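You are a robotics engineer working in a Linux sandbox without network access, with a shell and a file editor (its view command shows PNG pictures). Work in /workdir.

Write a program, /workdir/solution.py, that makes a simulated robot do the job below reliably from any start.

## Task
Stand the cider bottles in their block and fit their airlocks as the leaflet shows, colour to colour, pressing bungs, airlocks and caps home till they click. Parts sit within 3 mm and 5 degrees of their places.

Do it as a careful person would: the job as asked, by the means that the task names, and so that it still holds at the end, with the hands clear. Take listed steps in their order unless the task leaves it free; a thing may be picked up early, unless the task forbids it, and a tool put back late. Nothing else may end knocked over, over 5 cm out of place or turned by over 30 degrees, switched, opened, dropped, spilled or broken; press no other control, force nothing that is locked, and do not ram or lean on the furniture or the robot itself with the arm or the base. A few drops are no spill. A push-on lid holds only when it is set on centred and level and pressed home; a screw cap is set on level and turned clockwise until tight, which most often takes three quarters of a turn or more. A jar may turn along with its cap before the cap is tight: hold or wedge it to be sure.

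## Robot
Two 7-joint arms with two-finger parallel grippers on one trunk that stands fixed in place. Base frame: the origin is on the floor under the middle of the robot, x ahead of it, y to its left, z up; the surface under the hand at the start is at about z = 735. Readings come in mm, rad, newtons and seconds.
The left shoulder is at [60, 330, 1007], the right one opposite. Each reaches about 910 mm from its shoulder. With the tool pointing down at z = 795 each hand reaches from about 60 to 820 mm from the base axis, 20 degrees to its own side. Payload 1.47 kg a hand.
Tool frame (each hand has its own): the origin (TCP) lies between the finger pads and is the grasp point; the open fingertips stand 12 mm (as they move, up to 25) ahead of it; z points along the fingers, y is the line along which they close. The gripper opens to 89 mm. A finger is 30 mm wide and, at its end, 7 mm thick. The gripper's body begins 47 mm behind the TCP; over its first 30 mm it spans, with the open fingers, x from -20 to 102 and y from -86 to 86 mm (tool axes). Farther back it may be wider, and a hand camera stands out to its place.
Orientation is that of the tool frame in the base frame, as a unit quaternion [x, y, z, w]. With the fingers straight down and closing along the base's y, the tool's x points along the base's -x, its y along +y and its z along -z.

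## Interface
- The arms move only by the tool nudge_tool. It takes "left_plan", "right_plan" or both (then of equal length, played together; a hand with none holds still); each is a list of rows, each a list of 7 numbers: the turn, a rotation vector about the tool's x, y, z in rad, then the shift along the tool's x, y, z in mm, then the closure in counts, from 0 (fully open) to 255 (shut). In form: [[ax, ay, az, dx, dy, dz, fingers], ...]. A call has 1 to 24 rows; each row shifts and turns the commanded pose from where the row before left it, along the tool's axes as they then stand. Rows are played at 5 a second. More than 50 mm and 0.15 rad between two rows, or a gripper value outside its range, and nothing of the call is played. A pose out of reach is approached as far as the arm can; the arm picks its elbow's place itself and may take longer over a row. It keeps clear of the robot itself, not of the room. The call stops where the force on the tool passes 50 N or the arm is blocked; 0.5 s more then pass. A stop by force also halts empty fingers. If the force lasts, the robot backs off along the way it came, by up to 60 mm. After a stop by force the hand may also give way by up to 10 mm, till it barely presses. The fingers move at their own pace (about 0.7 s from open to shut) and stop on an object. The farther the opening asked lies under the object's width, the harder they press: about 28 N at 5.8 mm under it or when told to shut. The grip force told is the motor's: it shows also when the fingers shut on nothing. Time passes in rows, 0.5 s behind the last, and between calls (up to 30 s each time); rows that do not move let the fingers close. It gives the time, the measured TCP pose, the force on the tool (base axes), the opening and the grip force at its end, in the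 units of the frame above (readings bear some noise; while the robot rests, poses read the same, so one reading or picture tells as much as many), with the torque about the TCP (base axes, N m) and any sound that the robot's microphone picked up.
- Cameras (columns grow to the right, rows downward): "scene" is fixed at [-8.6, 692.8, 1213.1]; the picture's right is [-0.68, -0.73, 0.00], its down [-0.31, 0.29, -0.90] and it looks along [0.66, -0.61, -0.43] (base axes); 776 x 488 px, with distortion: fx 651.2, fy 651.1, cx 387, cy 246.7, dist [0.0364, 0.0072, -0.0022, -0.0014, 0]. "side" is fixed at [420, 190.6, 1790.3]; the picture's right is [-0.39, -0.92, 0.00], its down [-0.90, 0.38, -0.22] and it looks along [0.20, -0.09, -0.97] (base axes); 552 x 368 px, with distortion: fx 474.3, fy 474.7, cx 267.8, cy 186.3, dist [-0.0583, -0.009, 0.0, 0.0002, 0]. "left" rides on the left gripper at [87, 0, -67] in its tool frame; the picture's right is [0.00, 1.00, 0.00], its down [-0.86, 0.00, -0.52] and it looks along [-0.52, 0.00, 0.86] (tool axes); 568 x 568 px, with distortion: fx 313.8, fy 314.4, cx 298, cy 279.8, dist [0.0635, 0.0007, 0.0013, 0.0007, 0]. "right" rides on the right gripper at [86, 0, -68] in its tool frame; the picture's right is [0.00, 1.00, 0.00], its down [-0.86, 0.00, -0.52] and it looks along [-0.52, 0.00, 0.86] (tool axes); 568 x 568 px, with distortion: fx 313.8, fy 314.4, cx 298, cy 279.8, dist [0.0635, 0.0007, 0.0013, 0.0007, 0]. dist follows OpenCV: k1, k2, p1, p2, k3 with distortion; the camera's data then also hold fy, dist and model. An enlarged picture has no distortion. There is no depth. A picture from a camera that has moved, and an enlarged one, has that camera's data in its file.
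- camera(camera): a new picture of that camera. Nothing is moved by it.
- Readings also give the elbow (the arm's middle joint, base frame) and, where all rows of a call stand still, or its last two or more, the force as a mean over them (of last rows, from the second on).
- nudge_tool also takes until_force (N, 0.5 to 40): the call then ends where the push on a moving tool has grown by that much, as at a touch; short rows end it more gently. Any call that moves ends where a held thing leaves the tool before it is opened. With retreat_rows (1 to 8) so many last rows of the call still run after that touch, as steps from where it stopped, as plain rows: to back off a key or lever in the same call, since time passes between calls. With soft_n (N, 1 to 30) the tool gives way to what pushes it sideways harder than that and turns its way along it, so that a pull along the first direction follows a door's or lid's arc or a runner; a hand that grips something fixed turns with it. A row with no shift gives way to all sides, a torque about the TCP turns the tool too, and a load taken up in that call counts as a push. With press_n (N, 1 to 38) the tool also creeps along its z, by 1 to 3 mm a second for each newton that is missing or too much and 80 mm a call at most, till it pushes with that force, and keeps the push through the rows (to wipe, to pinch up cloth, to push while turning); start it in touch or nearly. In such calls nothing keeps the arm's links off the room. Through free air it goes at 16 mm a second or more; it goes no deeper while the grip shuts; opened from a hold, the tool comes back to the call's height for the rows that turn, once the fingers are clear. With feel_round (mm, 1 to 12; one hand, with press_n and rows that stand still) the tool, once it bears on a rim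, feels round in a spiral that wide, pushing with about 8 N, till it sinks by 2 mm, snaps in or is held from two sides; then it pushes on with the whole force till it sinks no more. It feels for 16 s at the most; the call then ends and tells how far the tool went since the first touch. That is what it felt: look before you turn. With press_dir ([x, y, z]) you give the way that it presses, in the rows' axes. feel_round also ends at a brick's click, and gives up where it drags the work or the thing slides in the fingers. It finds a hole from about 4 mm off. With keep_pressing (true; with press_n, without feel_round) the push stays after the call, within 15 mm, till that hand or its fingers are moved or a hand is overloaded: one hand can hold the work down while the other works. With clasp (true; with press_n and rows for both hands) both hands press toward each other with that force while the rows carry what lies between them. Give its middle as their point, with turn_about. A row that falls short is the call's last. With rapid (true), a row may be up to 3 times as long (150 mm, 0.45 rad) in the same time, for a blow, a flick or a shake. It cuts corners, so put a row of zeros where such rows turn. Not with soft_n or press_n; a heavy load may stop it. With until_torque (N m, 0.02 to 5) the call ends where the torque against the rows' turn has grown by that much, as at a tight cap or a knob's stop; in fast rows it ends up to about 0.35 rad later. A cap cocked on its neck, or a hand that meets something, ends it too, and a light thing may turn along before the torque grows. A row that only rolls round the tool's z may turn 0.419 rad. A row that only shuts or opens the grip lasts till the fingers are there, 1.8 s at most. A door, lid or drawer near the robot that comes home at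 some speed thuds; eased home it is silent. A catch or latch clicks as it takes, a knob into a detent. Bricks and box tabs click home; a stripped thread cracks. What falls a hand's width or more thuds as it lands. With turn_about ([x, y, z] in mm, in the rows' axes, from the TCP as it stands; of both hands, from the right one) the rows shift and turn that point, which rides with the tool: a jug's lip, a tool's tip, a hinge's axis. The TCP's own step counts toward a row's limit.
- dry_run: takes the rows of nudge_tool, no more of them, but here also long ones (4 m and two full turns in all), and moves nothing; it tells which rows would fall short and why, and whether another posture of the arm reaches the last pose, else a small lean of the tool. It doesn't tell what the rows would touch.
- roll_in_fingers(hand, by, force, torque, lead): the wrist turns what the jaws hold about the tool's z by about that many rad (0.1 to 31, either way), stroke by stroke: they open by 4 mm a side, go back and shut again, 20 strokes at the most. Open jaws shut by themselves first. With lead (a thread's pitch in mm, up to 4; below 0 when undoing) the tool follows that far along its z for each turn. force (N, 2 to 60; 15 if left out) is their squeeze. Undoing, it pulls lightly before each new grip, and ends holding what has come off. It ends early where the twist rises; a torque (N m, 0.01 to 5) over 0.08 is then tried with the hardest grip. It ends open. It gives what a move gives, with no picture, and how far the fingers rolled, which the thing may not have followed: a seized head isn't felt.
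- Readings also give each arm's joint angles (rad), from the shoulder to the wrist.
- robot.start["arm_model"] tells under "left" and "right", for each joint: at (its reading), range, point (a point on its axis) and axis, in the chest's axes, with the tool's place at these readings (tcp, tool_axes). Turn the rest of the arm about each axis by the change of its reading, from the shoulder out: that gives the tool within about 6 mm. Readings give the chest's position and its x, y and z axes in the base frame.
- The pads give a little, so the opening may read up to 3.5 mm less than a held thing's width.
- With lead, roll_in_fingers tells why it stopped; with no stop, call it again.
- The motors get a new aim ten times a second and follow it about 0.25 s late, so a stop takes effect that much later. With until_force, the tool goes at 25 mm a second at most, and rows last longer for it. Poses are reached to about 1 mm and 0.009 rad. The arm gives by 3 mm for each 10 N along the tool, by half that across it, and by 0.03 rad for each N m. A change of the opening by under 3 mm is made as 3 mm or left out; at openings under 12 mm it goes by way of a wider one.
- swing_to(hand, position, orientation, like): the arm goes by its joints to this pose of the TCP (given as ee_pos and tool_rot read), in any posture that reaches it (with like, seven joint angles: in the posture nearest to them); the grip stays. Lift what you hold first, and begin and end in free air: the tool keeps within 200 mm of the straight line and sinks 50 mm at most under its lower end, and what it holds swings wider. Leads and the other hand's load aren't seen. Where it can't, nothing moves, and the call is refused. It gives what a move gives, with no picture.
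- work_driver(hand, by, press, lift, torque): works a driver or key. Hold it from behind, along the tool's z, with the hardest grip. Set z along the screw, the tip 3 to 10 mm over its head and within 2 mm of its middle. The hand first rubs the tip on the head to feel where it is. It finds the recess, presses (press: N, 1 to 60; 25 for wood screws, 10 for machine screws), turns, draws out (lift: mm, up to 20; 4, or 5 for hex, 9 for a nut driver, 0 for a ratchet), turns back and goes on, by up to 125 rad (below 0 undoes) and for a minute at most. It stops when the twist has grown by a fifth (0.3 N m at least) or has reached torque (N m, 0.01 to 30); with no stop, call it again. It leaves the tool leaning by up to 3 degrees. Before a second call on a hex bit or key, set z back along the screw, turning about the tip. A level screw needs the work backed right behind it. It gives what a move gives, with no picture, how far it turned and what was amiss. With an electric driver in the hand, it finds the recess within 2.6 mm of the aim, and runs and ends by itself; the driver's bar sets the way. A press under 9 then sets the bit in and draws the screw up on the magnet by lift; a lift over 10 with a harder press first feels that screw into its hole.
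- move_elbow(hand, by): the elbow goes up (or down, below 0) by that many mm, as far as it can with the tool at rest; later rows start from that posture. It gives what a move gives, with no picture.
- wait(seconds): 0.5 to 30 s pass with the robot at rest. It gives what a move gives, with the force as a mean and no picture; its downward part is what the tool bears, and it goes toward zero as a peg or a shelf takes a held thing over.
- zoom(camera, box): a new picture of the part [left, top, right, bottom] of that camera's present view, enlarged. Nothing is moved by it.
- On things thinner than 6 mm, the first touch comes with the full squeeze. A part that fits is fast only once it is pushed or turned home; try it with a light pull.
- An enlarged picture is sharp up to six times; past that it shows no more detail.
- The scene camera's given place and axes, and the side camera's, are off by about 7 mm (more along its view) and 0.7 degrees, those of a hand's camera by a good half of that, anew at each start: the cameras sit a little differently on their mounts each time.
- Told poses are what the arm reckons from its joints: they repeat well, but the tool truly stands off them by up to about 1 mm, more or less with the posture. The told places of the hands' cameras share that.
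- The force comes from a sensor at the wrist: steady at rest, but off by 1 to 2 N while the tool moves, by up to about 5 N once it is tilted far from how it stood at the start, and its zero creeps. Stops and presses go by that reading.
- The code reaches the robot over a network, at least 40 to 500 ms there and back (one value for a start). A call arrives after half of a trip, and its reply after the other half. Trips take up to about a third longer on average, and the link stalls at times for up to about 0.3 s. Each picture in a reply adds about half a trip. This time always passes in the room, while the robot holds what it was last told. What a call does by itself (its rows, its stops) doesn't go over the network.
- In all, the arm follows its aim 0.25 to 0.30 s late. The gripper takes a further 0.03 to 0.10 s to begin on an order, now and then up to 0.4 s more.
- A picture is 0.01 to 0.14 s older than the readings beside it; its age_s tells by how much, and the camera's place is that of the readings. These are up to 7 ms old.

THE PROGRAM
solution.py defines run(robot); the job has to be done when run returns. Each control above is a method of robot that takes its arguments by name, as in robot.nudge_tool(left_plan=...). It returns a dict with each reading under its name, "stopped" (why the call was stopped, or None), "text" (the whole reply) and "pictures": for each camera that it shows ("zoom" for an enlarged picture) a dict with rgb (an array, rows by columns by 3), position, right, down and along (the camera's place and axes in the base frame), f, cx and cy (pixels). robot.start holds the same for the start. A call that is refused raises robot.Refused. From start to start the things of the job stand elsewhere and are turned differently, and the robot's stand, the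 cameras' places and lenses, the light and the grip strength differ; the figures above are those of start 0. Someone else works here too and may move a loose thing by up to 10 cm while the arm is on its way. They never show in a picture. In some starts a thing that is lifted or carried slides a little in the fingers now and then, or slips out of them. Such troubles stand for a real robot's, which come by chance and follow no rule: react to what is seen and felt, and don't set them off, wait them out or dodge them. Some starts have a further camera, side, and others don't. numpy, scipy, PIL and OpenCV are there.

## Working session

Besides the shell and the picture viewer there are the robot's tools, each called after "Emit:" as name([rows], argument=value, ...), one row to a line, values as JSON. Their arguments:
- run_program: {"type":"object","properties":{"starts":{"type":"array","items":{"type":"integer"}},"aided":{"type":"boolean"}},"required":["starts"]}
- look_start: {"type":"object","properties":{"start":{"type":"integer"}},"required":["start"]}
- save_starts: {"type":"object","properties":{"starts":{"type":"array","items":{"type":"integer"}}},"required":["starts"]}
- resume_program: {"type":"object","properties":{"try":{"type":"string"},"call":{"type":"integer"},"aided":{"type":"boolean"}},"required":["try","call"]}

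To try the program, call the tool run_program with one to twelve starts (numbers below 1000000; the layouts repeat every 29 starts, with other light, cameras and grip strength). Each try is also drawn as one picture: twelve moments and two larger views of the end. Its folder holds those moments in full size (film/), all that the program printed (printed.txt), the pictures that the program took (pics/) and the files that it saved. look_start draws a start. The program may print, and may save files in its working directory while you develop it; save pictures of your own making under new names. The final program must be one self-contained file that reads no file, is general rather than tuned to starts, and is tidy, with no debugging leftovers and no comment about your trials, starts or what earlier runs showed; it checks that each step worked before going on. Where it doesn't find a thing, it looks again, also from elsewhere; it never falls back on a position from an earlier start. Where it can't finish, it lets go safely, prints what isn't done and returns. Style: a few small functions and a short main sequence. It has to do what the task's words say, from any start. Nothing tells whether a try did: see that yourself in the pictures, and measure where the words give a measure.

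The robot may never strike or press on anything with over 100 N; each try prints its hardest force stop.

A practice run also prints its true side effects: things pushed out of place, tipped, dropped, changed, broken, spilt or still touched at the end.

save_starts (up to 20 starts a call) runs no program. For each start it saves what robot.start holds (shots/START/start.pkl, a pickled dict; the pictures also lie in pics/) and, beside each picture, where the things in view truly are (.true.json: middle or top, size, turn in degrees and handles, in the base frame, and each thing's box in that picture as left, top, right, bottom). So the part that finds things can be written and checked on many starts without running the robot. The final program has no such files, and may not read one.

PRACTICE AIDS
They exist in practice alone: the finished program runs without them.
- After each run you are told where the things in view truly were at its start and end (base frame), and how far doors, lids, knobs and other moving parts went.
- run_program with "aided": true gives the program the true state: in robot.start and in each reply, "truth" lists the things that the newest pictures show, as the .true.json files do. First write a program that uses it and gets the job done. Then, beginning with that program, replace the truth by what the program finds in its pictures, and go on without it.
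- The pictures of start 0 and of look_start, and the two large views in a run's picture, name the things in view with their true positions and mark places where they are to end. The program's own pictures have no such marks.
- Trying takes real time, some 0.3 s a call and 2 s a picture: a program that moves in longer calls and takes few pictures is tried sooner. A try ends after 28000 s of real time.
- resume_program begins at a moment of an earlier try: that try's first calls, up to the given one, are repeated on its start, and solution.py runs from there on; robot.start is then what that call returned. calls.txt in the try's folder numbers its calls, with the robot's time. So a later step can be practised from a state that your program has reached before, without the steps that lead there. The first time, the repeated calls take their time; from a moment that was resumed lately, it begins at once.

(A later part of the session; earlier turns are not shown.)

```bash
cd /workdir; cat src/f_look.py src/g_bench.py src/h_job.py
```

```text
# ---------------------------------------------------------------- the hands' cameras

class Camera:
    """A hand's camera: its place on the tool, its colours and how it sits askew on its mount."""

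    def __init__(self, arm):
        self.arm, self.tint, self.correction, self.fingers = arm, None, np.eye(4), []
        self.lens = View(arm.readings['pictures'][arm.name], (0, 0), np.eye(4))
        self.mount = inv(arm.pose) @ self.lens.told

    def shoot(self, point=None, radius=0):
        """A whole view, or an enlarged one of this much round the point."""
        robot, name = self.arm.robot, self.arm.name
        if point is None:
            picture = self.arm.call(robot.camera, camera=name)['pictures'][name]
        else:
            self.lens.pose = self.arm.pose @ self.mount @ self.correction
            half = np.clip(radius / self.lens.scale(point), 48, self.lens.size.min() / 2 - 2)
            middle = np.clip(self.lens.project(point), half, self.lens.size - 1 - half)
            window = [int(edge) for edge in (*(middle - half), *(middle + half))]
            picture = self.arm.call(robot.zoom, camera=name, box=window)['pictures']['zoom']
        self.tint = self.tint or table_tint(picture['rgb'])
        return View(picture, self.tint, self.correction)

    def look(self, point=None, radius=0):
        """Such a view with the hand's own pixels hidden."""
        view = self.shoot(point, radius)
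        view.hide(hand_shape(self.arm.width), self.arm.pose, 3)
        return view

    def see_fingers(self):
        """Finds the camera's true place on the tool from the open and the shut fingers."""
        for width, radius in ((89, 62), (0, 30)):
            self.arm.open_to(width)
            view = self.shoot(apply(self.arm.pose, (0, 0, 12)), radius)
            self.mount = inv(self.arm.pose) @ view.told
            self.fingers.append((view, finger_shape(self.arm.width), self.arm.pose))
        self.calibrate([], np.eye(4), (12, 5, 2, 1))

    def calibrate(self, sights, pose, reaches=(6, 3, 1.5, 1)):
        """Fits the correction to the fingers and to these sights of one thing that rests at about this pose."""
        everything = [(view, shape) for view, shape, _ in self.fingers] + sights

        def place(offsets):
            poses = [tool for _, _, tool in self.fingers] + [pose @ frame(offsets[6:9], (0, 0, offsets[9]))] * len(sights)
            change = inv(frame(offsets[:3], offsets[3:6]))
            return [view.pose @ change @ inv(view.pose) @ seen for (view, _), seen in zip(everything, poses)]

        offsets, _ = align(everything, place, (4, 4, 4, 0.007, 0.007, 0.007, 3, 3, 0.7, 0.02), reaches)
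        self.correction = self.correction @ frame(offsets[:3], offsets[3:6])
        for view, _ in everything:
            view.pose = view.told @ self.correction


# Places of the left tool, with azimuth and tilt in degrees; the right one's are mirrored.
LOOKOUTS = ((480, 360, 1110, 0, 31), (600, 330, 1080, -50, 10), (620, 100, 1080, 0, 10), (420, 60, 1110, 0, 38))
MORE_LOOKOUTS = ((380, 200, 1060, 0, 15), (600, 420, 1060, 40, 30), (700, 240, 1090, -20, 30), (660, 0, 1080, -60, 25))


def tour(arm, lookouts, things):
    """The arm's views from the lookouts that it can reach; the first tour also calibrates its camera."""
    camera, views = arm.camera, []
    fresh = not camera.fingers
    park(arm.other, things)
    for x, y, z, azimuth, tilt in lookouts:
        try:
            travel(arm, tool_pose((x, y * arm.side, z), *np.radians([azimuth * arm.side, tilt])), things)
        except Trouble:
            continue
        if not camera.fingers:
            camera.see_fingers()
        if arm.width > 2:
            arm.open_to(0)
        views.append(camera.look())
    block = fresh and find('block', '', views, [])
    if block:
        camera.calibrate([(view, block.shape) for view in views], block.pose)
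    return views


def sight_lines(eye, points):
    """Points along the lines from the eye to just short of these points."""
    return (eye + np.linspace(0.15, 0.9, 30)[:, None, None] * (points - eye)).swapaxes(0, 1)


def locate(arm, thing, things, spread, point=None, radius=None):
    """Corrects the thing's pose by a close look at it, or at this point of it."""
    point = thing.middle if point is None else point
    view = arm.camera.look(point, radius or norm(np.ptp(thing.points, axis=0)) / 2 + 15)
    lines = sight_lines(view.eye, apply(thing.pose, thing.points[::7]))
    if arm.load:
        arm.load.pose = arm.load_pose
    for other in things:
        if other is not thing and other.distance(lines).min() < 0:
            view.hide(other.shape, other.pose, 8)
    pose, share = refine(thing, [view], spread)
    if share < 0.15 or share + agreement(Thing(thing.kind, thing.colour, pose), [view]) < 0.45:
        raise Trouble(f'the {thing} is not where it was expected')
    thing.pose = pose


def check_grip(arm):
    """Checks that the hand holds its load, and sees how the load sits between the fingers."""
    part, width = arm.load, PINCH[arm.load.kind][1]
    if not (0.6 if part.kind == 'bung' else 0.8) * width < arm.width < width + 4:
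        raise Trouble(f'the {part} is not properly in the hand')
    part.pose = arm.load_pose
    view = arm.camera.look(part.middle, norm(np.ptp(part.points, axis=0)) / 2 + 5)
    shape = part.shape
    if part.kind == 'bung':
        across = unit(arm.grasp[:3, 1] * [1, 1, 0])
        squash = min(arm.width / width, 1) - 1
        shape = [(material, points + squash * np.outer(points @ across, across)) for material, points in shape]
    pinch = arm.pose @ frame((0, 0, fingertip(arm.width) - 8))
    pose, share = refine(part, [view], (3, 0.6, 3, 0.015, 0.09, 0.015), (10, 4, 2, 1), pinch, shape)
    if share < 0.15:
        raise Trouble(f'the {part} cannot be made out in the hand')
    arm.grasp = inv(pose) @ arm.pose
# ---------------------------------------------------------------- the bench

COLOURS = ('red', 'green')
# The leaflet's steps: each part, what takes it, that thing's height and the depth to which the part goes in.
STEPS = {'bottle': ('block', 46, 34), 'bung': ('bottle', 150, 16), 'airlock': ('bung', 30, 20),
         'float': ('airlock', 75, 41), 'cap': ('airlock', 75, 9)}
SOUGHT = [('bottle', 'red'), ('bottle', 'green'), ('holder', ''), ('holder', ''),
          *itertools.product(('airlock', 'cap', 'bung'), COLOURS), ('float', ''), ('float', '')]


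class Bench:
    """What is known of the table: the block, the parts fitted on it, the loose things and the leaflet."""

    def __init__(self, arms):
        self.arms, self.block, self.doubted = arms, None, None
        self.fitted = {}
        self.others = [Thing('clutter', '', frame((300, 0, TABLE)))]

    @property
    def things(self):
        return [thing for thing in (self.block, *self.fitted.values(), *self.others) if thing]

    def stack(self, colour):
        return [part for (_, side), part in self.fitted.items() if side == colour]

    def socket(self, kind, colour):
        return self.fitted.get((STEPS[kind][0], colour), self.block)

    def mouth(self, kind, colour):
        """The middle of the opening that takes this part."""
        hole = HOLES[colour] if kind == 'bottle' else 0
        return apply(self.socket(kind, colour).pose, hole + STEPS[kind][1] * UP)

    def seat(self, kind, colour):
        return frame(self.mouth(kind, colour) - STEPS[kind][2] * UP)

    def loose(self, kind, colour):
        """The part for this side; of the floats, the nearer one."""
        parts = [part for part in self.others if part.kind == kind and part.colour in (colour, '')]
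        if not parts:
            raise Trouble(f'no {colour} {kind} is to be seen')
        return min(parts, key=lambda part: norm(part.middle - self.mouth(kind, colour)))

    def survey(self):
        """Finds everything anew, with a second round of views if something is missing."""
        views = []
        for lookouts in (LOOKOUTS, MORE_LOOKOUTS):
            views += [view for arm in self.arms for view in tour(arm, lookouts, self.things)]
            if self.read([view.copy() for view in views]):
                break
        if not self.block:
            raise Trouble('the block is not to be seen')

    def read(self, views):
        """Takes the things' poses from the views; tells whether all were found."""
        block, leaflet = find('block', '', views, []), find_leaflet(views)
        if not block:
            return False
        for part in self.fitted.values():
            part.pose = block.pose @ inv(self.block.pose) @ part.pose
        self.block, self.others = block, [leaflet] if leaflet else []
        for thing in self.things:
            explain(thing, views)
        missing = list(SOUGHT)
        for part in self.fitted.values():
            missing.remove((part.kind, part.colour))
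        for kind, colour in list(missing):
            thing = find(kind, colour, views, self.things)
            if thing:
                missing.remove((kind, colour))
                self.others.append(thing)
                explain(thing, views)
        if self.doubted:
            part = self.fitted[self.doubted]
            fallen = find(part.kind, part.colour, views, self.things)
            if fallen:
                del self.fitted[self.doubted]
                self.others.append(fallen)
            self.doubted = None
        return leaflet and not missing
# ---------------------------------------------------------------- handling parts

TRIES = 6
FLOAT_FALL = 19
TAMP_OPENING = {'bung': 8, 'airlock': 27, 'cap': 10}


def let_go(arm, kind):
    arm.open_to(max(PINCH[kind][1], arm.width) + SLACK * (1 if arm.load else 0.5))
    arm.load = None
    arm.slide(arm.aim @ BACK)


def pick(move, part, things):
    """Takes hold of the part, looking before the approach and before the fingers shut, and lifts it."""
    arm, grasp = move.arm, inv(part.pose) @ move.tool
    arm.shunned.append(move.tool)
    park(arm.other, things)
    arm.open_to(PINCH[part.kind][1] + SLACK)
    travel(arm, move.tool @ BACK, things, move.joints)
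    locate(arm, part, things, table_play(part))
    arm.slide(part.pose @ grasp @ BACK)
    try:
        if not arm.slide(part.pose @ grasp, until_force=8):
            raise Trouble(f'the hand met something on its way to the {part}')
        locate(arm, part, things, table_play(part))
        arm.open_to(0)
        if arm.width < 5:
            raise Trouble(f'the fingers missed the {part}')
    except Trouble:
        let_go(arm, part.kind)
        raise
    arm.load, arm.grasp = part, grasp
    arm.slide(shifted(arm.aim, LIFT))
    check_grip(arm)
    arm.shunned.pop()


def best_reach(arm, poses, things, supports=()):
    """The easiest of these poses for the load, spun as suits the arm, and the arm's posture there."""
    cost, tool, joints = min((Reaches(arm, arm.load, shifted(pose, 3 * UP), arm.grasp[None], things, supports).best()
                              for pose in poses), key=first)
    if cost == np.inf:
        raise Trouble(f'the {arm.load} cannot be set down as it is held')
    return shifted(tool, -3 * UP) @ inv(arm.grasp), joints


def lower(arm, pose, depth, beyond=5):
    """Lines the load up over the pose and lowers it till it bears; tells how far above the pose it is then."""
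    above = shifted(pose, (depth + 10) * UP)
    arm.slide(above @ arm.grasp)
    check_grip(arm)
    arm.slide(above @ arm.grasp, step=5)
    arm.slide(shifted(pose, -beyond * UP) @ arm.grasp, step=3, until_force=4)
    return arm.load_pose[2, 3] - pose[2, 3]


def put_down(arm, poses, things):
    part = arm.load
    pose, joints = best_reach(arm, poses, things)
    travel(arm, shifted(pose @ arm.grasp, LIFT), things, joints)
    lower(arm, pose, 0)
    part.pose = lowered(part, arm.load_pose, TABLE)
    let_go(arm, part.kind)


def vantage(arm, tool, joints, mouth, things):
    """A pose and posture near these from which the camera sees the mouth past the hand and its load."""
    poses = np.array([shifted(tool, rise * UP) @ frame((aside, 0, -back))
                      for rise in (55, 95) for aside in (0, 40, 80) for back in (0, 40, 80, 120, 160)])
    postures, reached = arm.chain.approach(poses, np.tile(joints, (len(poses), 1)))
    balls = arm.balls(postures, poses)
    others = [thing for thing in things if thing is not arm.load]
    usable = reached & (gap(others, balls) > 12) & (room_gap(balls, arm.other) > 10)
    rim = mouth + lathe((0, PINCH[arm.load.kind][1] / 2 + 6))
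    merits = []
    for pose in poses:
        eye = apply(pose, arm.camera.mount[:3, 3])
        rays = (rim - eye) @ pose[:3, :3]
        load = Thing(arm.load.kind, '', pose @ inv(arm.grasp))
        seen = (np.abs(np.arctan2(-rays[:, 0], rays[:, 2]) - 0.26) < 0.36) & (load.distance(sight_lines(eye, rim)).min(1) > 1)
        merits.append(seen.mean() + 0.6 * unit(eye - mouth)[2] - 0.002 * norm(eye - mouth))
    best = np.argmax(np.where(usable, merits, -np.inf))
    return poses[best], postures[best]


def press(arm):
    """Presses straight down, ever harder; tells whether there was a click."""
    height = arm.pose[2, 3]
    for force in (20, 28, 38):
        reply = arm.play([np.zeros(6)] * 6, press_n=force, press_dir=(-arm.pose[2, :3]).tolist(), soft_n=2)
        arm.aim = arm.pose
        clicked = 'snap' in (reply.get('heard') or '')
        if clicked or reply['stopped'] or arm.pose[2, 3] < height - 8:
            break
    return clicked


def tamp(arms, part, things):
    """Presses a part that sits in its socket home with the fingertips; tells whether it clicked."""
    opening, top = TAMP_OPENING[part.kind], part.points[:, 2].max()
    touches = np.array([tool_pose((0, 0, top + 3.5), 0, tilt) @ frame((12.3 * np.sign(tilt), 0, 3.5 - fingertip(opening)))
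                        for tilt in np.radians(range(-60, 61, 15))])
    move = min((Move(cost, arm, tool, joints) for arm in arms
                for cost, tool, joints in [Reaches(arm, part, part.pose, touches, things).best()]),
               key=lambda move: move.cost)
    if move.cost == np.inf:
        raise Trouble(f'no hand can get at the top of the {part}')
    arm, touch = move.arm, inv(part.pose) @ move.tool
    park(arm.other, things)
    arm.open_to(opening)
    travel(arm, shifted(move.tool, LIFT), things, move.joints)
    locate(arm, part, things, (2, 2, 1, 0, 0, 0))
    arm.slide(shifted(part.pose @ touch, 25 * UP))
    clicked = not arm.slide(shifted(part.pose @ touch, -6 * UP), step=3, until_force=4) and press(arm)
    arm.slide(shifted(arm.aim, LIFT))
    return clicked


def insert(arm, colour, bench):
    """Brings the load into its socket and presses it home; tells whether it is known to be home."""
    kind, things = arm.load.kind, bench.things
    socket, fall = bench.socket(kind, colour), FLOAT_FALL * (kind == 'float')
    depth = STEPS[kind][2] - fall
    for _ in range(3):
        pose, joints = best_reach(arm, [shifted(bench.seat(kind, colour), fall * UP)], things, bench.stack(colour))
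        lookout, posture = vantage(arm, pose @ arm.grasp, joints, bench.mouth(kind, colour), things)
        travel(arm, lookout, things, posture)
        locate(arm, socket, things, (4, 4, 0.7, 0, 0, 0.02) if kind == 'bottle' else (4, 4, 0.7, 0.012, 0.012, 0),
               bench.mouth(kind, colour), 110 if kind == 'bottle' else 45)
        pose[:3, 3] = bench.mouth(kind, colour) - depth * UP
        travel(arm, shifted(pose @ arm.grasp, LIFT), things, joints)
        if lower(arm, pose, depth, 0 if fall else 6) < max(depth - 8, 4.5):
            return kind not in TAMP_OPENING or press(arm)
        arm.slide(shifted(pose @ arm.grasp, LIFT))
    raise Trouble(f'the {arm.load} will not go in')


def fit(kind, colour, bench):
    """Fits one part, by way of a better spot on the table where need be."""
    for _ in range(4):
        if (kind, colour) in bench.fitted:
            return
        part, goal = bench.loose(kind, colour), bench.seat(kind, colour)
        release = shifted(goal, FLOAT_FALL * (kind == 'float') * UP)
        move = plan_move(bench.arms, part, release, bench.things, bench.stack(colour))
        pick(move, part, bench.things)
        if move.spot is not None:
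            put_down(move.arm, [move.spot], bench.things)
            continue
        home = insert(move.arm, colour, bench)
        let_go(move.arm, kind)
        part.pose = bench.seat(kind, colour)
        bench.others.remove(part)
        bench.fitted[kind, colour] = part
        bench.doubted = kind, colour
        locate(move.arm, part, [], (2, 2, 0.5, 0, 0, 0))
        bench.doubted = None
        if not home and not tamp(bench.arms, part, bench.things):
            print(f'The {part} was pressed hard, but no click was heard.')
        return
    raise Trouble(f'the {colour} {kind} cannot be brought into a useful grip')


def make_room(kind, bench):
    """Moves loose parts aside that would be hard to get at once the parts of this kind are fitted."""
    coming = [Thing(kind, colour, bench.seat(kind, colour)) for colour in COLOURS]
    for part in [thing for thing in bench.others if thing.kind in STEPS]:
        cost = pick_cost(bench.arms, part, part.pose, bench.things + coming)
        if cost > 5 and cost > pick_cost(bench.arms, part, part.pose, bench.things) + 2:
            move = relay_move(bench.arms, part, None, bench.things, (), coming)
            if move.cost < np.inf:
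                pick(move, part, bench.things)
                put_down(move.arm, [move.spot], bench.things)


def free_hands(bench):
    """Puts down whatever a hand still holds."""
    for arm in bench.arms:
        if arm.load and arm.width > 5:
            spots = free_spots(arm.load, bench.things)
            put_down(arm, [pose for spot in spots for pose in resting_poses(arm.load, spot)], bench.things)
        arm.load = None


def persist(bench, step, *arguments):
    """Does a step; after trouble, frees the hands, looks at everything again and tries anew."""
    for attempt in range(TRIES):
        try:
            if attempt or not bench.block:
                free_hands(bench)
                bench.survey()
            return step(*arguments, bench)
        except Trouble as trouble:
            print(f'Trouble: {trouble}.')
    raise Trouble('too many tries')


def run(robot):
    readings = dict(robot.start)
    left, right = Arm(robot, 'left', readings), Arm(robot, 'right', readings)
    left.other, right.other = right, left
    bench = Bench([left, right])
    try:
        for kind in STEPS:
            persist(bench, make_room, kind)
            for colour in COLOURS:
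                persist(bench, fit, kind, colour)
    except Trouble:
        print('Not done:', ', '.join(f'{colour} {kind}' for kind in STEPS for colour in COLOURS
                                     if (kind, colour) not in bench.fitted))
    for arm in bench.arms:
        park(arm, bench.things)
```

```bash
cd /workdir; cat dev/hook.py dev/mkd.sh dev/w.py dev/w1.py dev/w3.py dev/fake.py dev/off3.py; ls runs runs/013_start0 | head -120
```

```text
import time,pickle,traceback,builtins
np.set_printoptions(precision=1,suppress=True,linewidth=220)
LOG=open('log.txt','w'); ST={'n':0,'calls':0,'truth':[],'tr':[]}
def log(*a): LOG.write(f"[{ST['calls']}] "+' '.join(map(str,a))+'\n'); LOG.flush()
def print(*a): log('PRINT',*a); ST['tr'].append(' '.join(map(str,a)))
def overlay(v,items):
    im=np.clip(v.rgb,0,255).astype(np.uint8); im[v.labels==HIDDEN,2]//=2
    for shape,pose in items:
        o=Outline(v,shape,pose,1.0)
        good=(o.strengths*(np.abs(o.offsets)<.4+.6*o.grain)).max(1) if len(o.points) else []
        for p,g in zip(o.pixels,good): cv2.circle(im,tuple(np.round(p*16).astype(int)),18,(0,255,255) if g>.4 else (255,0,255),-1,cv2.LINE_AA,4)
    return im
def tname(t): return {'bottle block':'block','airlock cap':'cap','airlock holder':'holder'}.get(t['name'],'bottle' if 'cider' in t['name'] else t['name'])
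def vs_truth(th):
    c=[t for t in ST['truth'] if tname(t)==th.kind]
    if not c: return ''
    t=min(c,key=lambda t:norm(th.middle-t['centre']))
    return f"err{th.middle-t['centre']} tilt{np.degrees(np.arccos(np.clip(th.pose[2,2],-1,1))):.0f}/{t['tilt']:.0f}"
_call=Arm.call
def call(self,control,**k):
    ST['calls']+=1
    r=_call(self,control,**k)
    if r.get('truth'): ST['truth']=r['truth']
    if r.get('pictures'): ST['pic']=list(r['pictures'].values())[0]
    if r.get('heard') or r.get('stopped') or 'press_n' in k: log('   ',self.name[0],{a:b for a,b in k.items() if a in('press_n','until_force','feel_round')},'F',self.read('force'),'w',self.width,'z',self.pose[2,3],r.get('heard') or '',(r.get('stopped') or '')[:90])
    return r
Arm.call=call
_refine=refine
def refine(thing,views,spread,reaches=(8,3,1.5),pivot=None,shape=None,**k):
    pose,share=_refine(thing,views,spread,reaches,pivot,shape,**k)
    if ST.get('tag'):
        new=Thing(thing.kind,thing.colour,pose); d=new.middle-thing.middle; r=np.degrees(turn_of(pose@inv(thing.pose)))
        if pivot is not None: d,r=d@pivot[:3,:3],r@pivot[:3,:3]
        n=f"{ST['calls']:03d}_{ST['tag']}_{thing.kind}"
        log('  ',ST['tag'],thing,'d',d,'r',r,f'sh{share:.2f} ag{agreement(new,views):.2f}',vs_truth(new))
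        cv2.imwrite(n+'.jpg',overlay(views[0],[(shape or thing.shape,pose)])[...,::-1])
        v=views[0]; pickle.dump(dict(png=cv2.imencode('.png',ST['pic']['rgb'])[1],pic={a:b for a,b in ST['pic'].items() if a!='rgb'},pose=v.pose,hidden=np.packbits(v.labels==HIDDEN),thing=(thing.kind,thing.colour,thing.pose),spread=spread,reaches=reaches,pivot=pivot,shape=shape,result=pose,truth=ST['truth'],tint=ST['arm'].camera.tint,width=ST['arm'].width,tool=ST['arm'].pose),open(n+'.pkl','wb'))
    return pose,share
def tagged(f,tag):
    def g(arm,*a,**k):
        ST['tag'],ST['arm']=tag,arm
        try: return f(arm,*a,**k)
        finally: ST['tag']=None
    return g
locate=tagged(locate,'loc'); check_grip=tagged(check_grip,'grip')
_pick=pick
def pick(move,part,things):
    G=inv(part.pose)@move.tool
    log('== pick',part,part.middle,move.arm.name,f'cost {move.cost:.1f} phi {np.degrees(np.arctan2(-G[2,0],-G[2,2])):.0f}','relay' if move.spot is not None else '')
    return _pick(move,part,things)
_lower=lower
def lower(arm,pose,depth,*a):
    h=_lower(arm,pose,depth,*a); log('   lowered',arm.load,f'depth {depth} left {h:.1f} xy',(arm.load_pose-pose)[:2,3],'w',arm.width); return h
_tamp=tamp
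def tamp(arms,part,things): log('== tamp',part); return _tamp(arms,part,things)
_read=Bench.read
def read(self,views):
    ST['n']+=1; raw=[v.copy() for v in views]; ok=_read(self,views)
    log('survey',len(views),bool(ok),'; '.join(f'{t} {t.middle.round()}' for t in self.things if t.kind!='clutter'))
    for a in self.arms: log('   cal',a.camera.correction[:3,3],np.degrees(turn_of(a.camera.correction))*10,'mount',a.camera.mount[:3,3])
    ims=[overlay(v,[(t.shape,t.pose) for t in self.things if t.kind not in('leaflet','clutter')]) for v in raw[-8:]]; ims+=[ims[0]*0]*(8-len(ims))
    cv2.imwrite(f"{ST['calls']:03d}_survey.jpg",np.vstack([np.hstack(ims[:4]),np.hstack(ims[4:])])[...,::-1])
    pickle.dump([dict(v.__dict__,rgb=cv2.imencode('.png',v.rgb.round().astype(np.uint8))[1],labels=cv2.imencode('.png',v.labels)[1]) for v in raw],open(f"{ST['calls']:03d}_survey.pkl",'wb'))
    return ok
Bench.read=read
_run=run
def run(robot):
    t0=time.process_time(); w0=time.time()
    try: _run(robot)
    except Exception: log(traceback.format_exc()); builtins.print('CRASH',traceback.format_exc()[-300:])
    log('cpu',round(time.process_time()-t0),'wall',round(time.time()-w0))
    builtins.print('calls',ST['calls'],'|'.join(ST['tr'])[:400])
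#!/bin/bash
# dev build: all modules plus logging hook
cd /workdir; (for m in src/*.py; do cat $m; echo; echo; done; cat dev/hook.py "$@") > solution.py; python3 -m py_compile solution.py
import sys,pickle,glob,time,os
for m in sorted(glob.glob('/workdir/src/*.py')): exec(open(m).read())
exec(open('/workdir/dev/truth.py').read())
from PIL import Image
np.set_printoptions(precision=2,suppress=True,linewidth=220)
L=pickle.load(open('/workdir/dev/layouts.pkl','rb'))
def rec(f,mask=False):
    r=pickle.load(open(f,'rb')); p=dict(r['pic'],rgb=cv2.imdecode(r['png'],1)); v=View(p,r['tint'],np.eye(4)); v.pose=r['pose']; v.raw=p['rgb']
    if mask: v.labels[np.unpackbits(r['hidden']).reshape(v.labels.shape)>0]=HIDDEN
    r['view']=v; r['t']=Thing(*r['thing']); return r
def overlay(v,items,k=1):
    im=cv2.resize(np.clip(v.rgb,0,255).astype(np.uint8),None,fx=k,fy=k)
    for shape,pose in items:
        o=Outline(v,shape,pose,1.0)
        good=(o.strengths*(np.abs(o.offsets)<.3+.6*o.grain)).max(1) if len(o.points) else []
        for p,g in zip(o.pixels,good): cv2.circle(im,tuple(np.round(((p+.5)*k-.5)*16).astype(int)),20,(0,255,255) if g>.4 else (255,0,255),-1,cv2.LINE_AA,4)
    return im
def montage(ims,cols,size=420,name='m.png'):
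    ims=[cv2.resize(i,(size,size),interpolation=cv2.INTER_AREA) for i in ims]; ims+=[ims[0]*0]*(-len(ims)%cols)
    Image.fromarray(np.vstack([np.hstack(ims[i:i+cols]) for i in range(0,len(ims),cols)])).save(name)
def survey(f):
    out=[]
    for d in pickle.load(open(f,'rb')):
        v=View.__new__(View); v.__dict__.update(d,rgb=cv2.imdecode(d['rgb'],1).astype(np.float32),labels=cv2.imdecode(d['labels'],0)); out.append(v)
    return out
exec(open('/workdir/dev/w.py').read())
ims=[]
for n in sys.argv[1:]:
    r=rec(glob.glob(f'runs/013_start0/{n}_*.pkl')[0]); im=r['view'].raw.astype(float); ims.append(np.clip(255*(im/im.max())**.7,0,255).astype(np.uint8))
montage(ims,4,425)
exec(open('/workdir/dev/w.py').read())
MOUNT=np.eye(4); MOUNT[:3,3]=[86.45,0,-67.6]; a=np.arcsin(0.5175); MOUNT[:3,:3]=np.array([[0,1,0],[-np.cos(a),0,-np.sin(a)],[-np.sin(a),0,np.cos(a)]]).T
def ld(d,n): return pickle.load(open(f'{d}/{n}.pkl','rb'))
def six(C): return np.r_[C[:3,3],np.degrees(turn_of(C))]
def calibrate(fingers, views=(), block=None, zs=.7, reaches=(6,3,1.5,1)):
    sights=[(v,shape) for v,shape,_ in fingers]+[(v,block.shape) for v in views]
    def place(o):
        back=inv(frame(o[:3],o[3:6]))
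        poses=[p for _,_,p in fingers]+([block.pose@frame(o[6:9],(0,0,o[9]))]*len(views) if views else [])
        return [v.pose@back@inv(v.pose)@p for (v,_),p in zip(sights,poses)]
    o,share=align(sights,place,[4,4,4,.007,.007,.007]+([3,3,zs,.02] if views else []),reaches)
    return frame(o[:3],o[3:6]),share,o
if __name__=='__main__':
  cal=pickle.load(open('dev/cal2.pkl','rb')); ims=[]
  for s in (0,3,13,28):
    d=f'runs/006_start{s}'; T=things_of_truth(L[s]); blk=[t for t in T if t.kind=='block'][0]
    for h in('left','right'):
        tint=table_tint(ld(d,h+'_s0')['rgb']); C=cal[s,h,'s']
        def fing(C): return [(v:=View(ld(d,f'{h}_{n}'),tint,C),finger_shape(w),v.told@inv(MOUNT)) for n,w in(('openz',88.8),('shutz',0))]
        def vs(C,pat):
            out=[View(pickle.load(open(f,'rb')),tint,C) for f in sorted(glob.glob(f'{d}/{h}_{pat}.pkl'))]
            for v in out: v.hide(hand_shape(0),v.told@inv(MOUNT),2)
            return out
        C2,sh,o=calibrate(fing(C),vs(C,'[sb]?'),blk,5); print(s,h,six(C@C2),round(sh,2),'block',o[6:9])
        C3,sh,o=calibrate([],vs(C,'[sb]?'),blk,.01); print('    no fingers',six(C@C3),round(sh,2),o[6:9])
        v,shp,p=fing(C@C2)[0]; im=overlay(v,[(shp,p)]); ims.append(im[200:])
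  Image.fromarray(np.vstack([np.hstack(ims[i:i+3]) for i in(0,3)])).save('m.png')
class Fake:
    class Refused(Exception): pass
    def __init__(s,n):
        s.start=pickle.load(open(f'/workdir/shots/{n}/start.pkl','rb')); s.start['truth']=L[n]; s.st=dict(s.start); s.calls=0
        s.ch={h:Arm(None,h,s.st).chain for h in('left','right')}
    def put(s,h,q,P=None):
        P=s.ch[h].forward(q[None])[0][0] if P is None else P; s.calls+=1
        s.st.update({h+'_joint angles':q.tolist(),h+'_ee_pos':P[:3,3].tolist(),h+'_tool_rot':Rotation.from_matrix(P[:3,:3]).as_quat().tolist(),'stopped':None}); return dict(s.st)
    def swing_to(s,hand,position,orientation,like): return s.put(hand,np.array(like),frame(position,Rotation.from_quat(orientation).as_rotvec()))
    def nudge_tool(s,left_plan=None,right_plan=None,**kw):
        h='left' if left_plan else 'right'; a=Arm(None,h,s.st); P=a.pose; q=a.joints
        for r in left_plan or right_plan:
            P=P@frame(r[3:6],r[:3]); q=s.ch[h].approach(P[None],q[None],4)[0][0]; s.st[h+'_gripper_width']=max(88.8-.351*r[6],28 if r[6]==253 else 0)
        return s.put(h,q,P)
exec(open('/workdir/dev/off.py').read().split("if __name__")[0])
exec(open('/workdir/dev/fake.py').read())
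LAYOUTS=L
exec(open('/workdir/dev/x2.py').read())
rep=snap=show=lambda *a:None
import builtins
def print(*a,**k): OUT.append(f'{a[2][:2]} {a[3][0]}{a[4]} {a[6]:.0f}{" R" if a[7] else ""}')
for s in map(int,sys.argv[1:]):
    OUT=[]; t0=time.time(); F=Fake(s)
    try: run(F)
    except Trouble as e: OUT.append('!!! '+str(e))
    builtins.print(s,'|'.join(OUT),F.calls,f'{time.time()-t0:.0f}s',flush=True)
runs:
003_start0
004_start0
005_start0
006_start0
006_start13
006_start28
006_start3
007_start12
008_start17
009_start23
009_start9
010_start9
011_start23
012_start23
013_start0

runs/013_start0:
031_survey.jpg
031_survey.pkl
037_loc_bottle.jpg
037_loc_bottle.pkl
040_loc_bottle.jpg
040_loc_bottle.pkl
043_grip_bottle.jpg
043_grip_bottle.pkl
047_loc_block.jpg
047_loc_block.pkl
050_grip_bottle.jpg
050_grip_bottle.pkl
055_loc_bottle.jpg
055_loc_bottle.pkl
061_loc_bottle.jpg
061_loc_bottle.pkl
064_loc_bottle.jpg
064_loc_bottle.pkl
067_grip_bottle.jpg
067_grip_bottle.pkl
069_loc_block.jpg
069_loc_block.pkl
072_grip_bottle.jpg
072_grip_bottle.pkl
077_loc_bottle.jpg
077_loc_bottle.pkl
082_loc_bung.jpg
082_loc_bung.pkl
085_loc_bung.jpg
085_loc_bung.pkl
088_grip_bung.jpg
088_grip_bung.pkl
092_loc_bottle.jpg
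092_loc_bottle.pkl
095_grip_bung.jpg
095_grip_bung.pkl
102_loc_bung.jpg
102_loc_bung.pkl
108_loc_bung.jpg
108_loc_bung.pkl
111_loc_bung.jpg
111_loc_bung.pkl
114_grip_bung.jpg
114_grip_bung.pkl
116_loc_bottle.jpg
116_loc_bottle.pkl
119_grip_bung.jpg
119_grip_bung.pkl
126_loc_bung.jpg
126_loc_bung.pkl
131_loc_airlock.jpg
131_loc_airlock.pkl
134_loc_airlock.jpg
134_loc_airlock.pkl
137_grip_airlock.jpg
137_grip_airlock.pkl
141_loc_bung.jpg
141_loc_bung.pkl
145_grip_airlock.jpg
145_grip_airlock.pkl
171_survey.jpg
171_survey.pkl
190_survey.jpg
190_survey.pkl
195_loc_airlock.jpg
195_loc_airlock.pkl
198_loc_airlock.jpg
198_loc_airlock.pkl
201_grip_airlock.jpg
201_grip_airlock.pkl
206_loc_bung.jpg
206_loc_bung.pkl
209_grip_airlock.jpg
209_grip_airlock.pkl
214_loc_bung.jpg
214_loc_bung.pkl
220_grip_airlock.jpg
220_grip_airlock.pkl
245_survey.jpg
245_survey.pkl
264_survey.jpg
264_survey.pkl
268_loc_airlock.jpg
268_loc_airlock.pkl
271_loc_airlock.jpg
271_loc_airlock.pkl
274_grip_airlock.jpg
274_grip_airlock.pkl
277_loc_bung.jpg
277_loc_bung.pkl
282_grip_airlock.jpg
282_grip_airlock.pkl
307_survey.jpg
307_survey.pkl
326_survey.jpg
326_survey.pkl
330_loc_airlock.jpg
330_loc_airlock.pkl
333_loc_airlock.jpg
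333_loc_airlock.pkl
336_grip_airlock.jpg
336_grip_airlock.pkl
```

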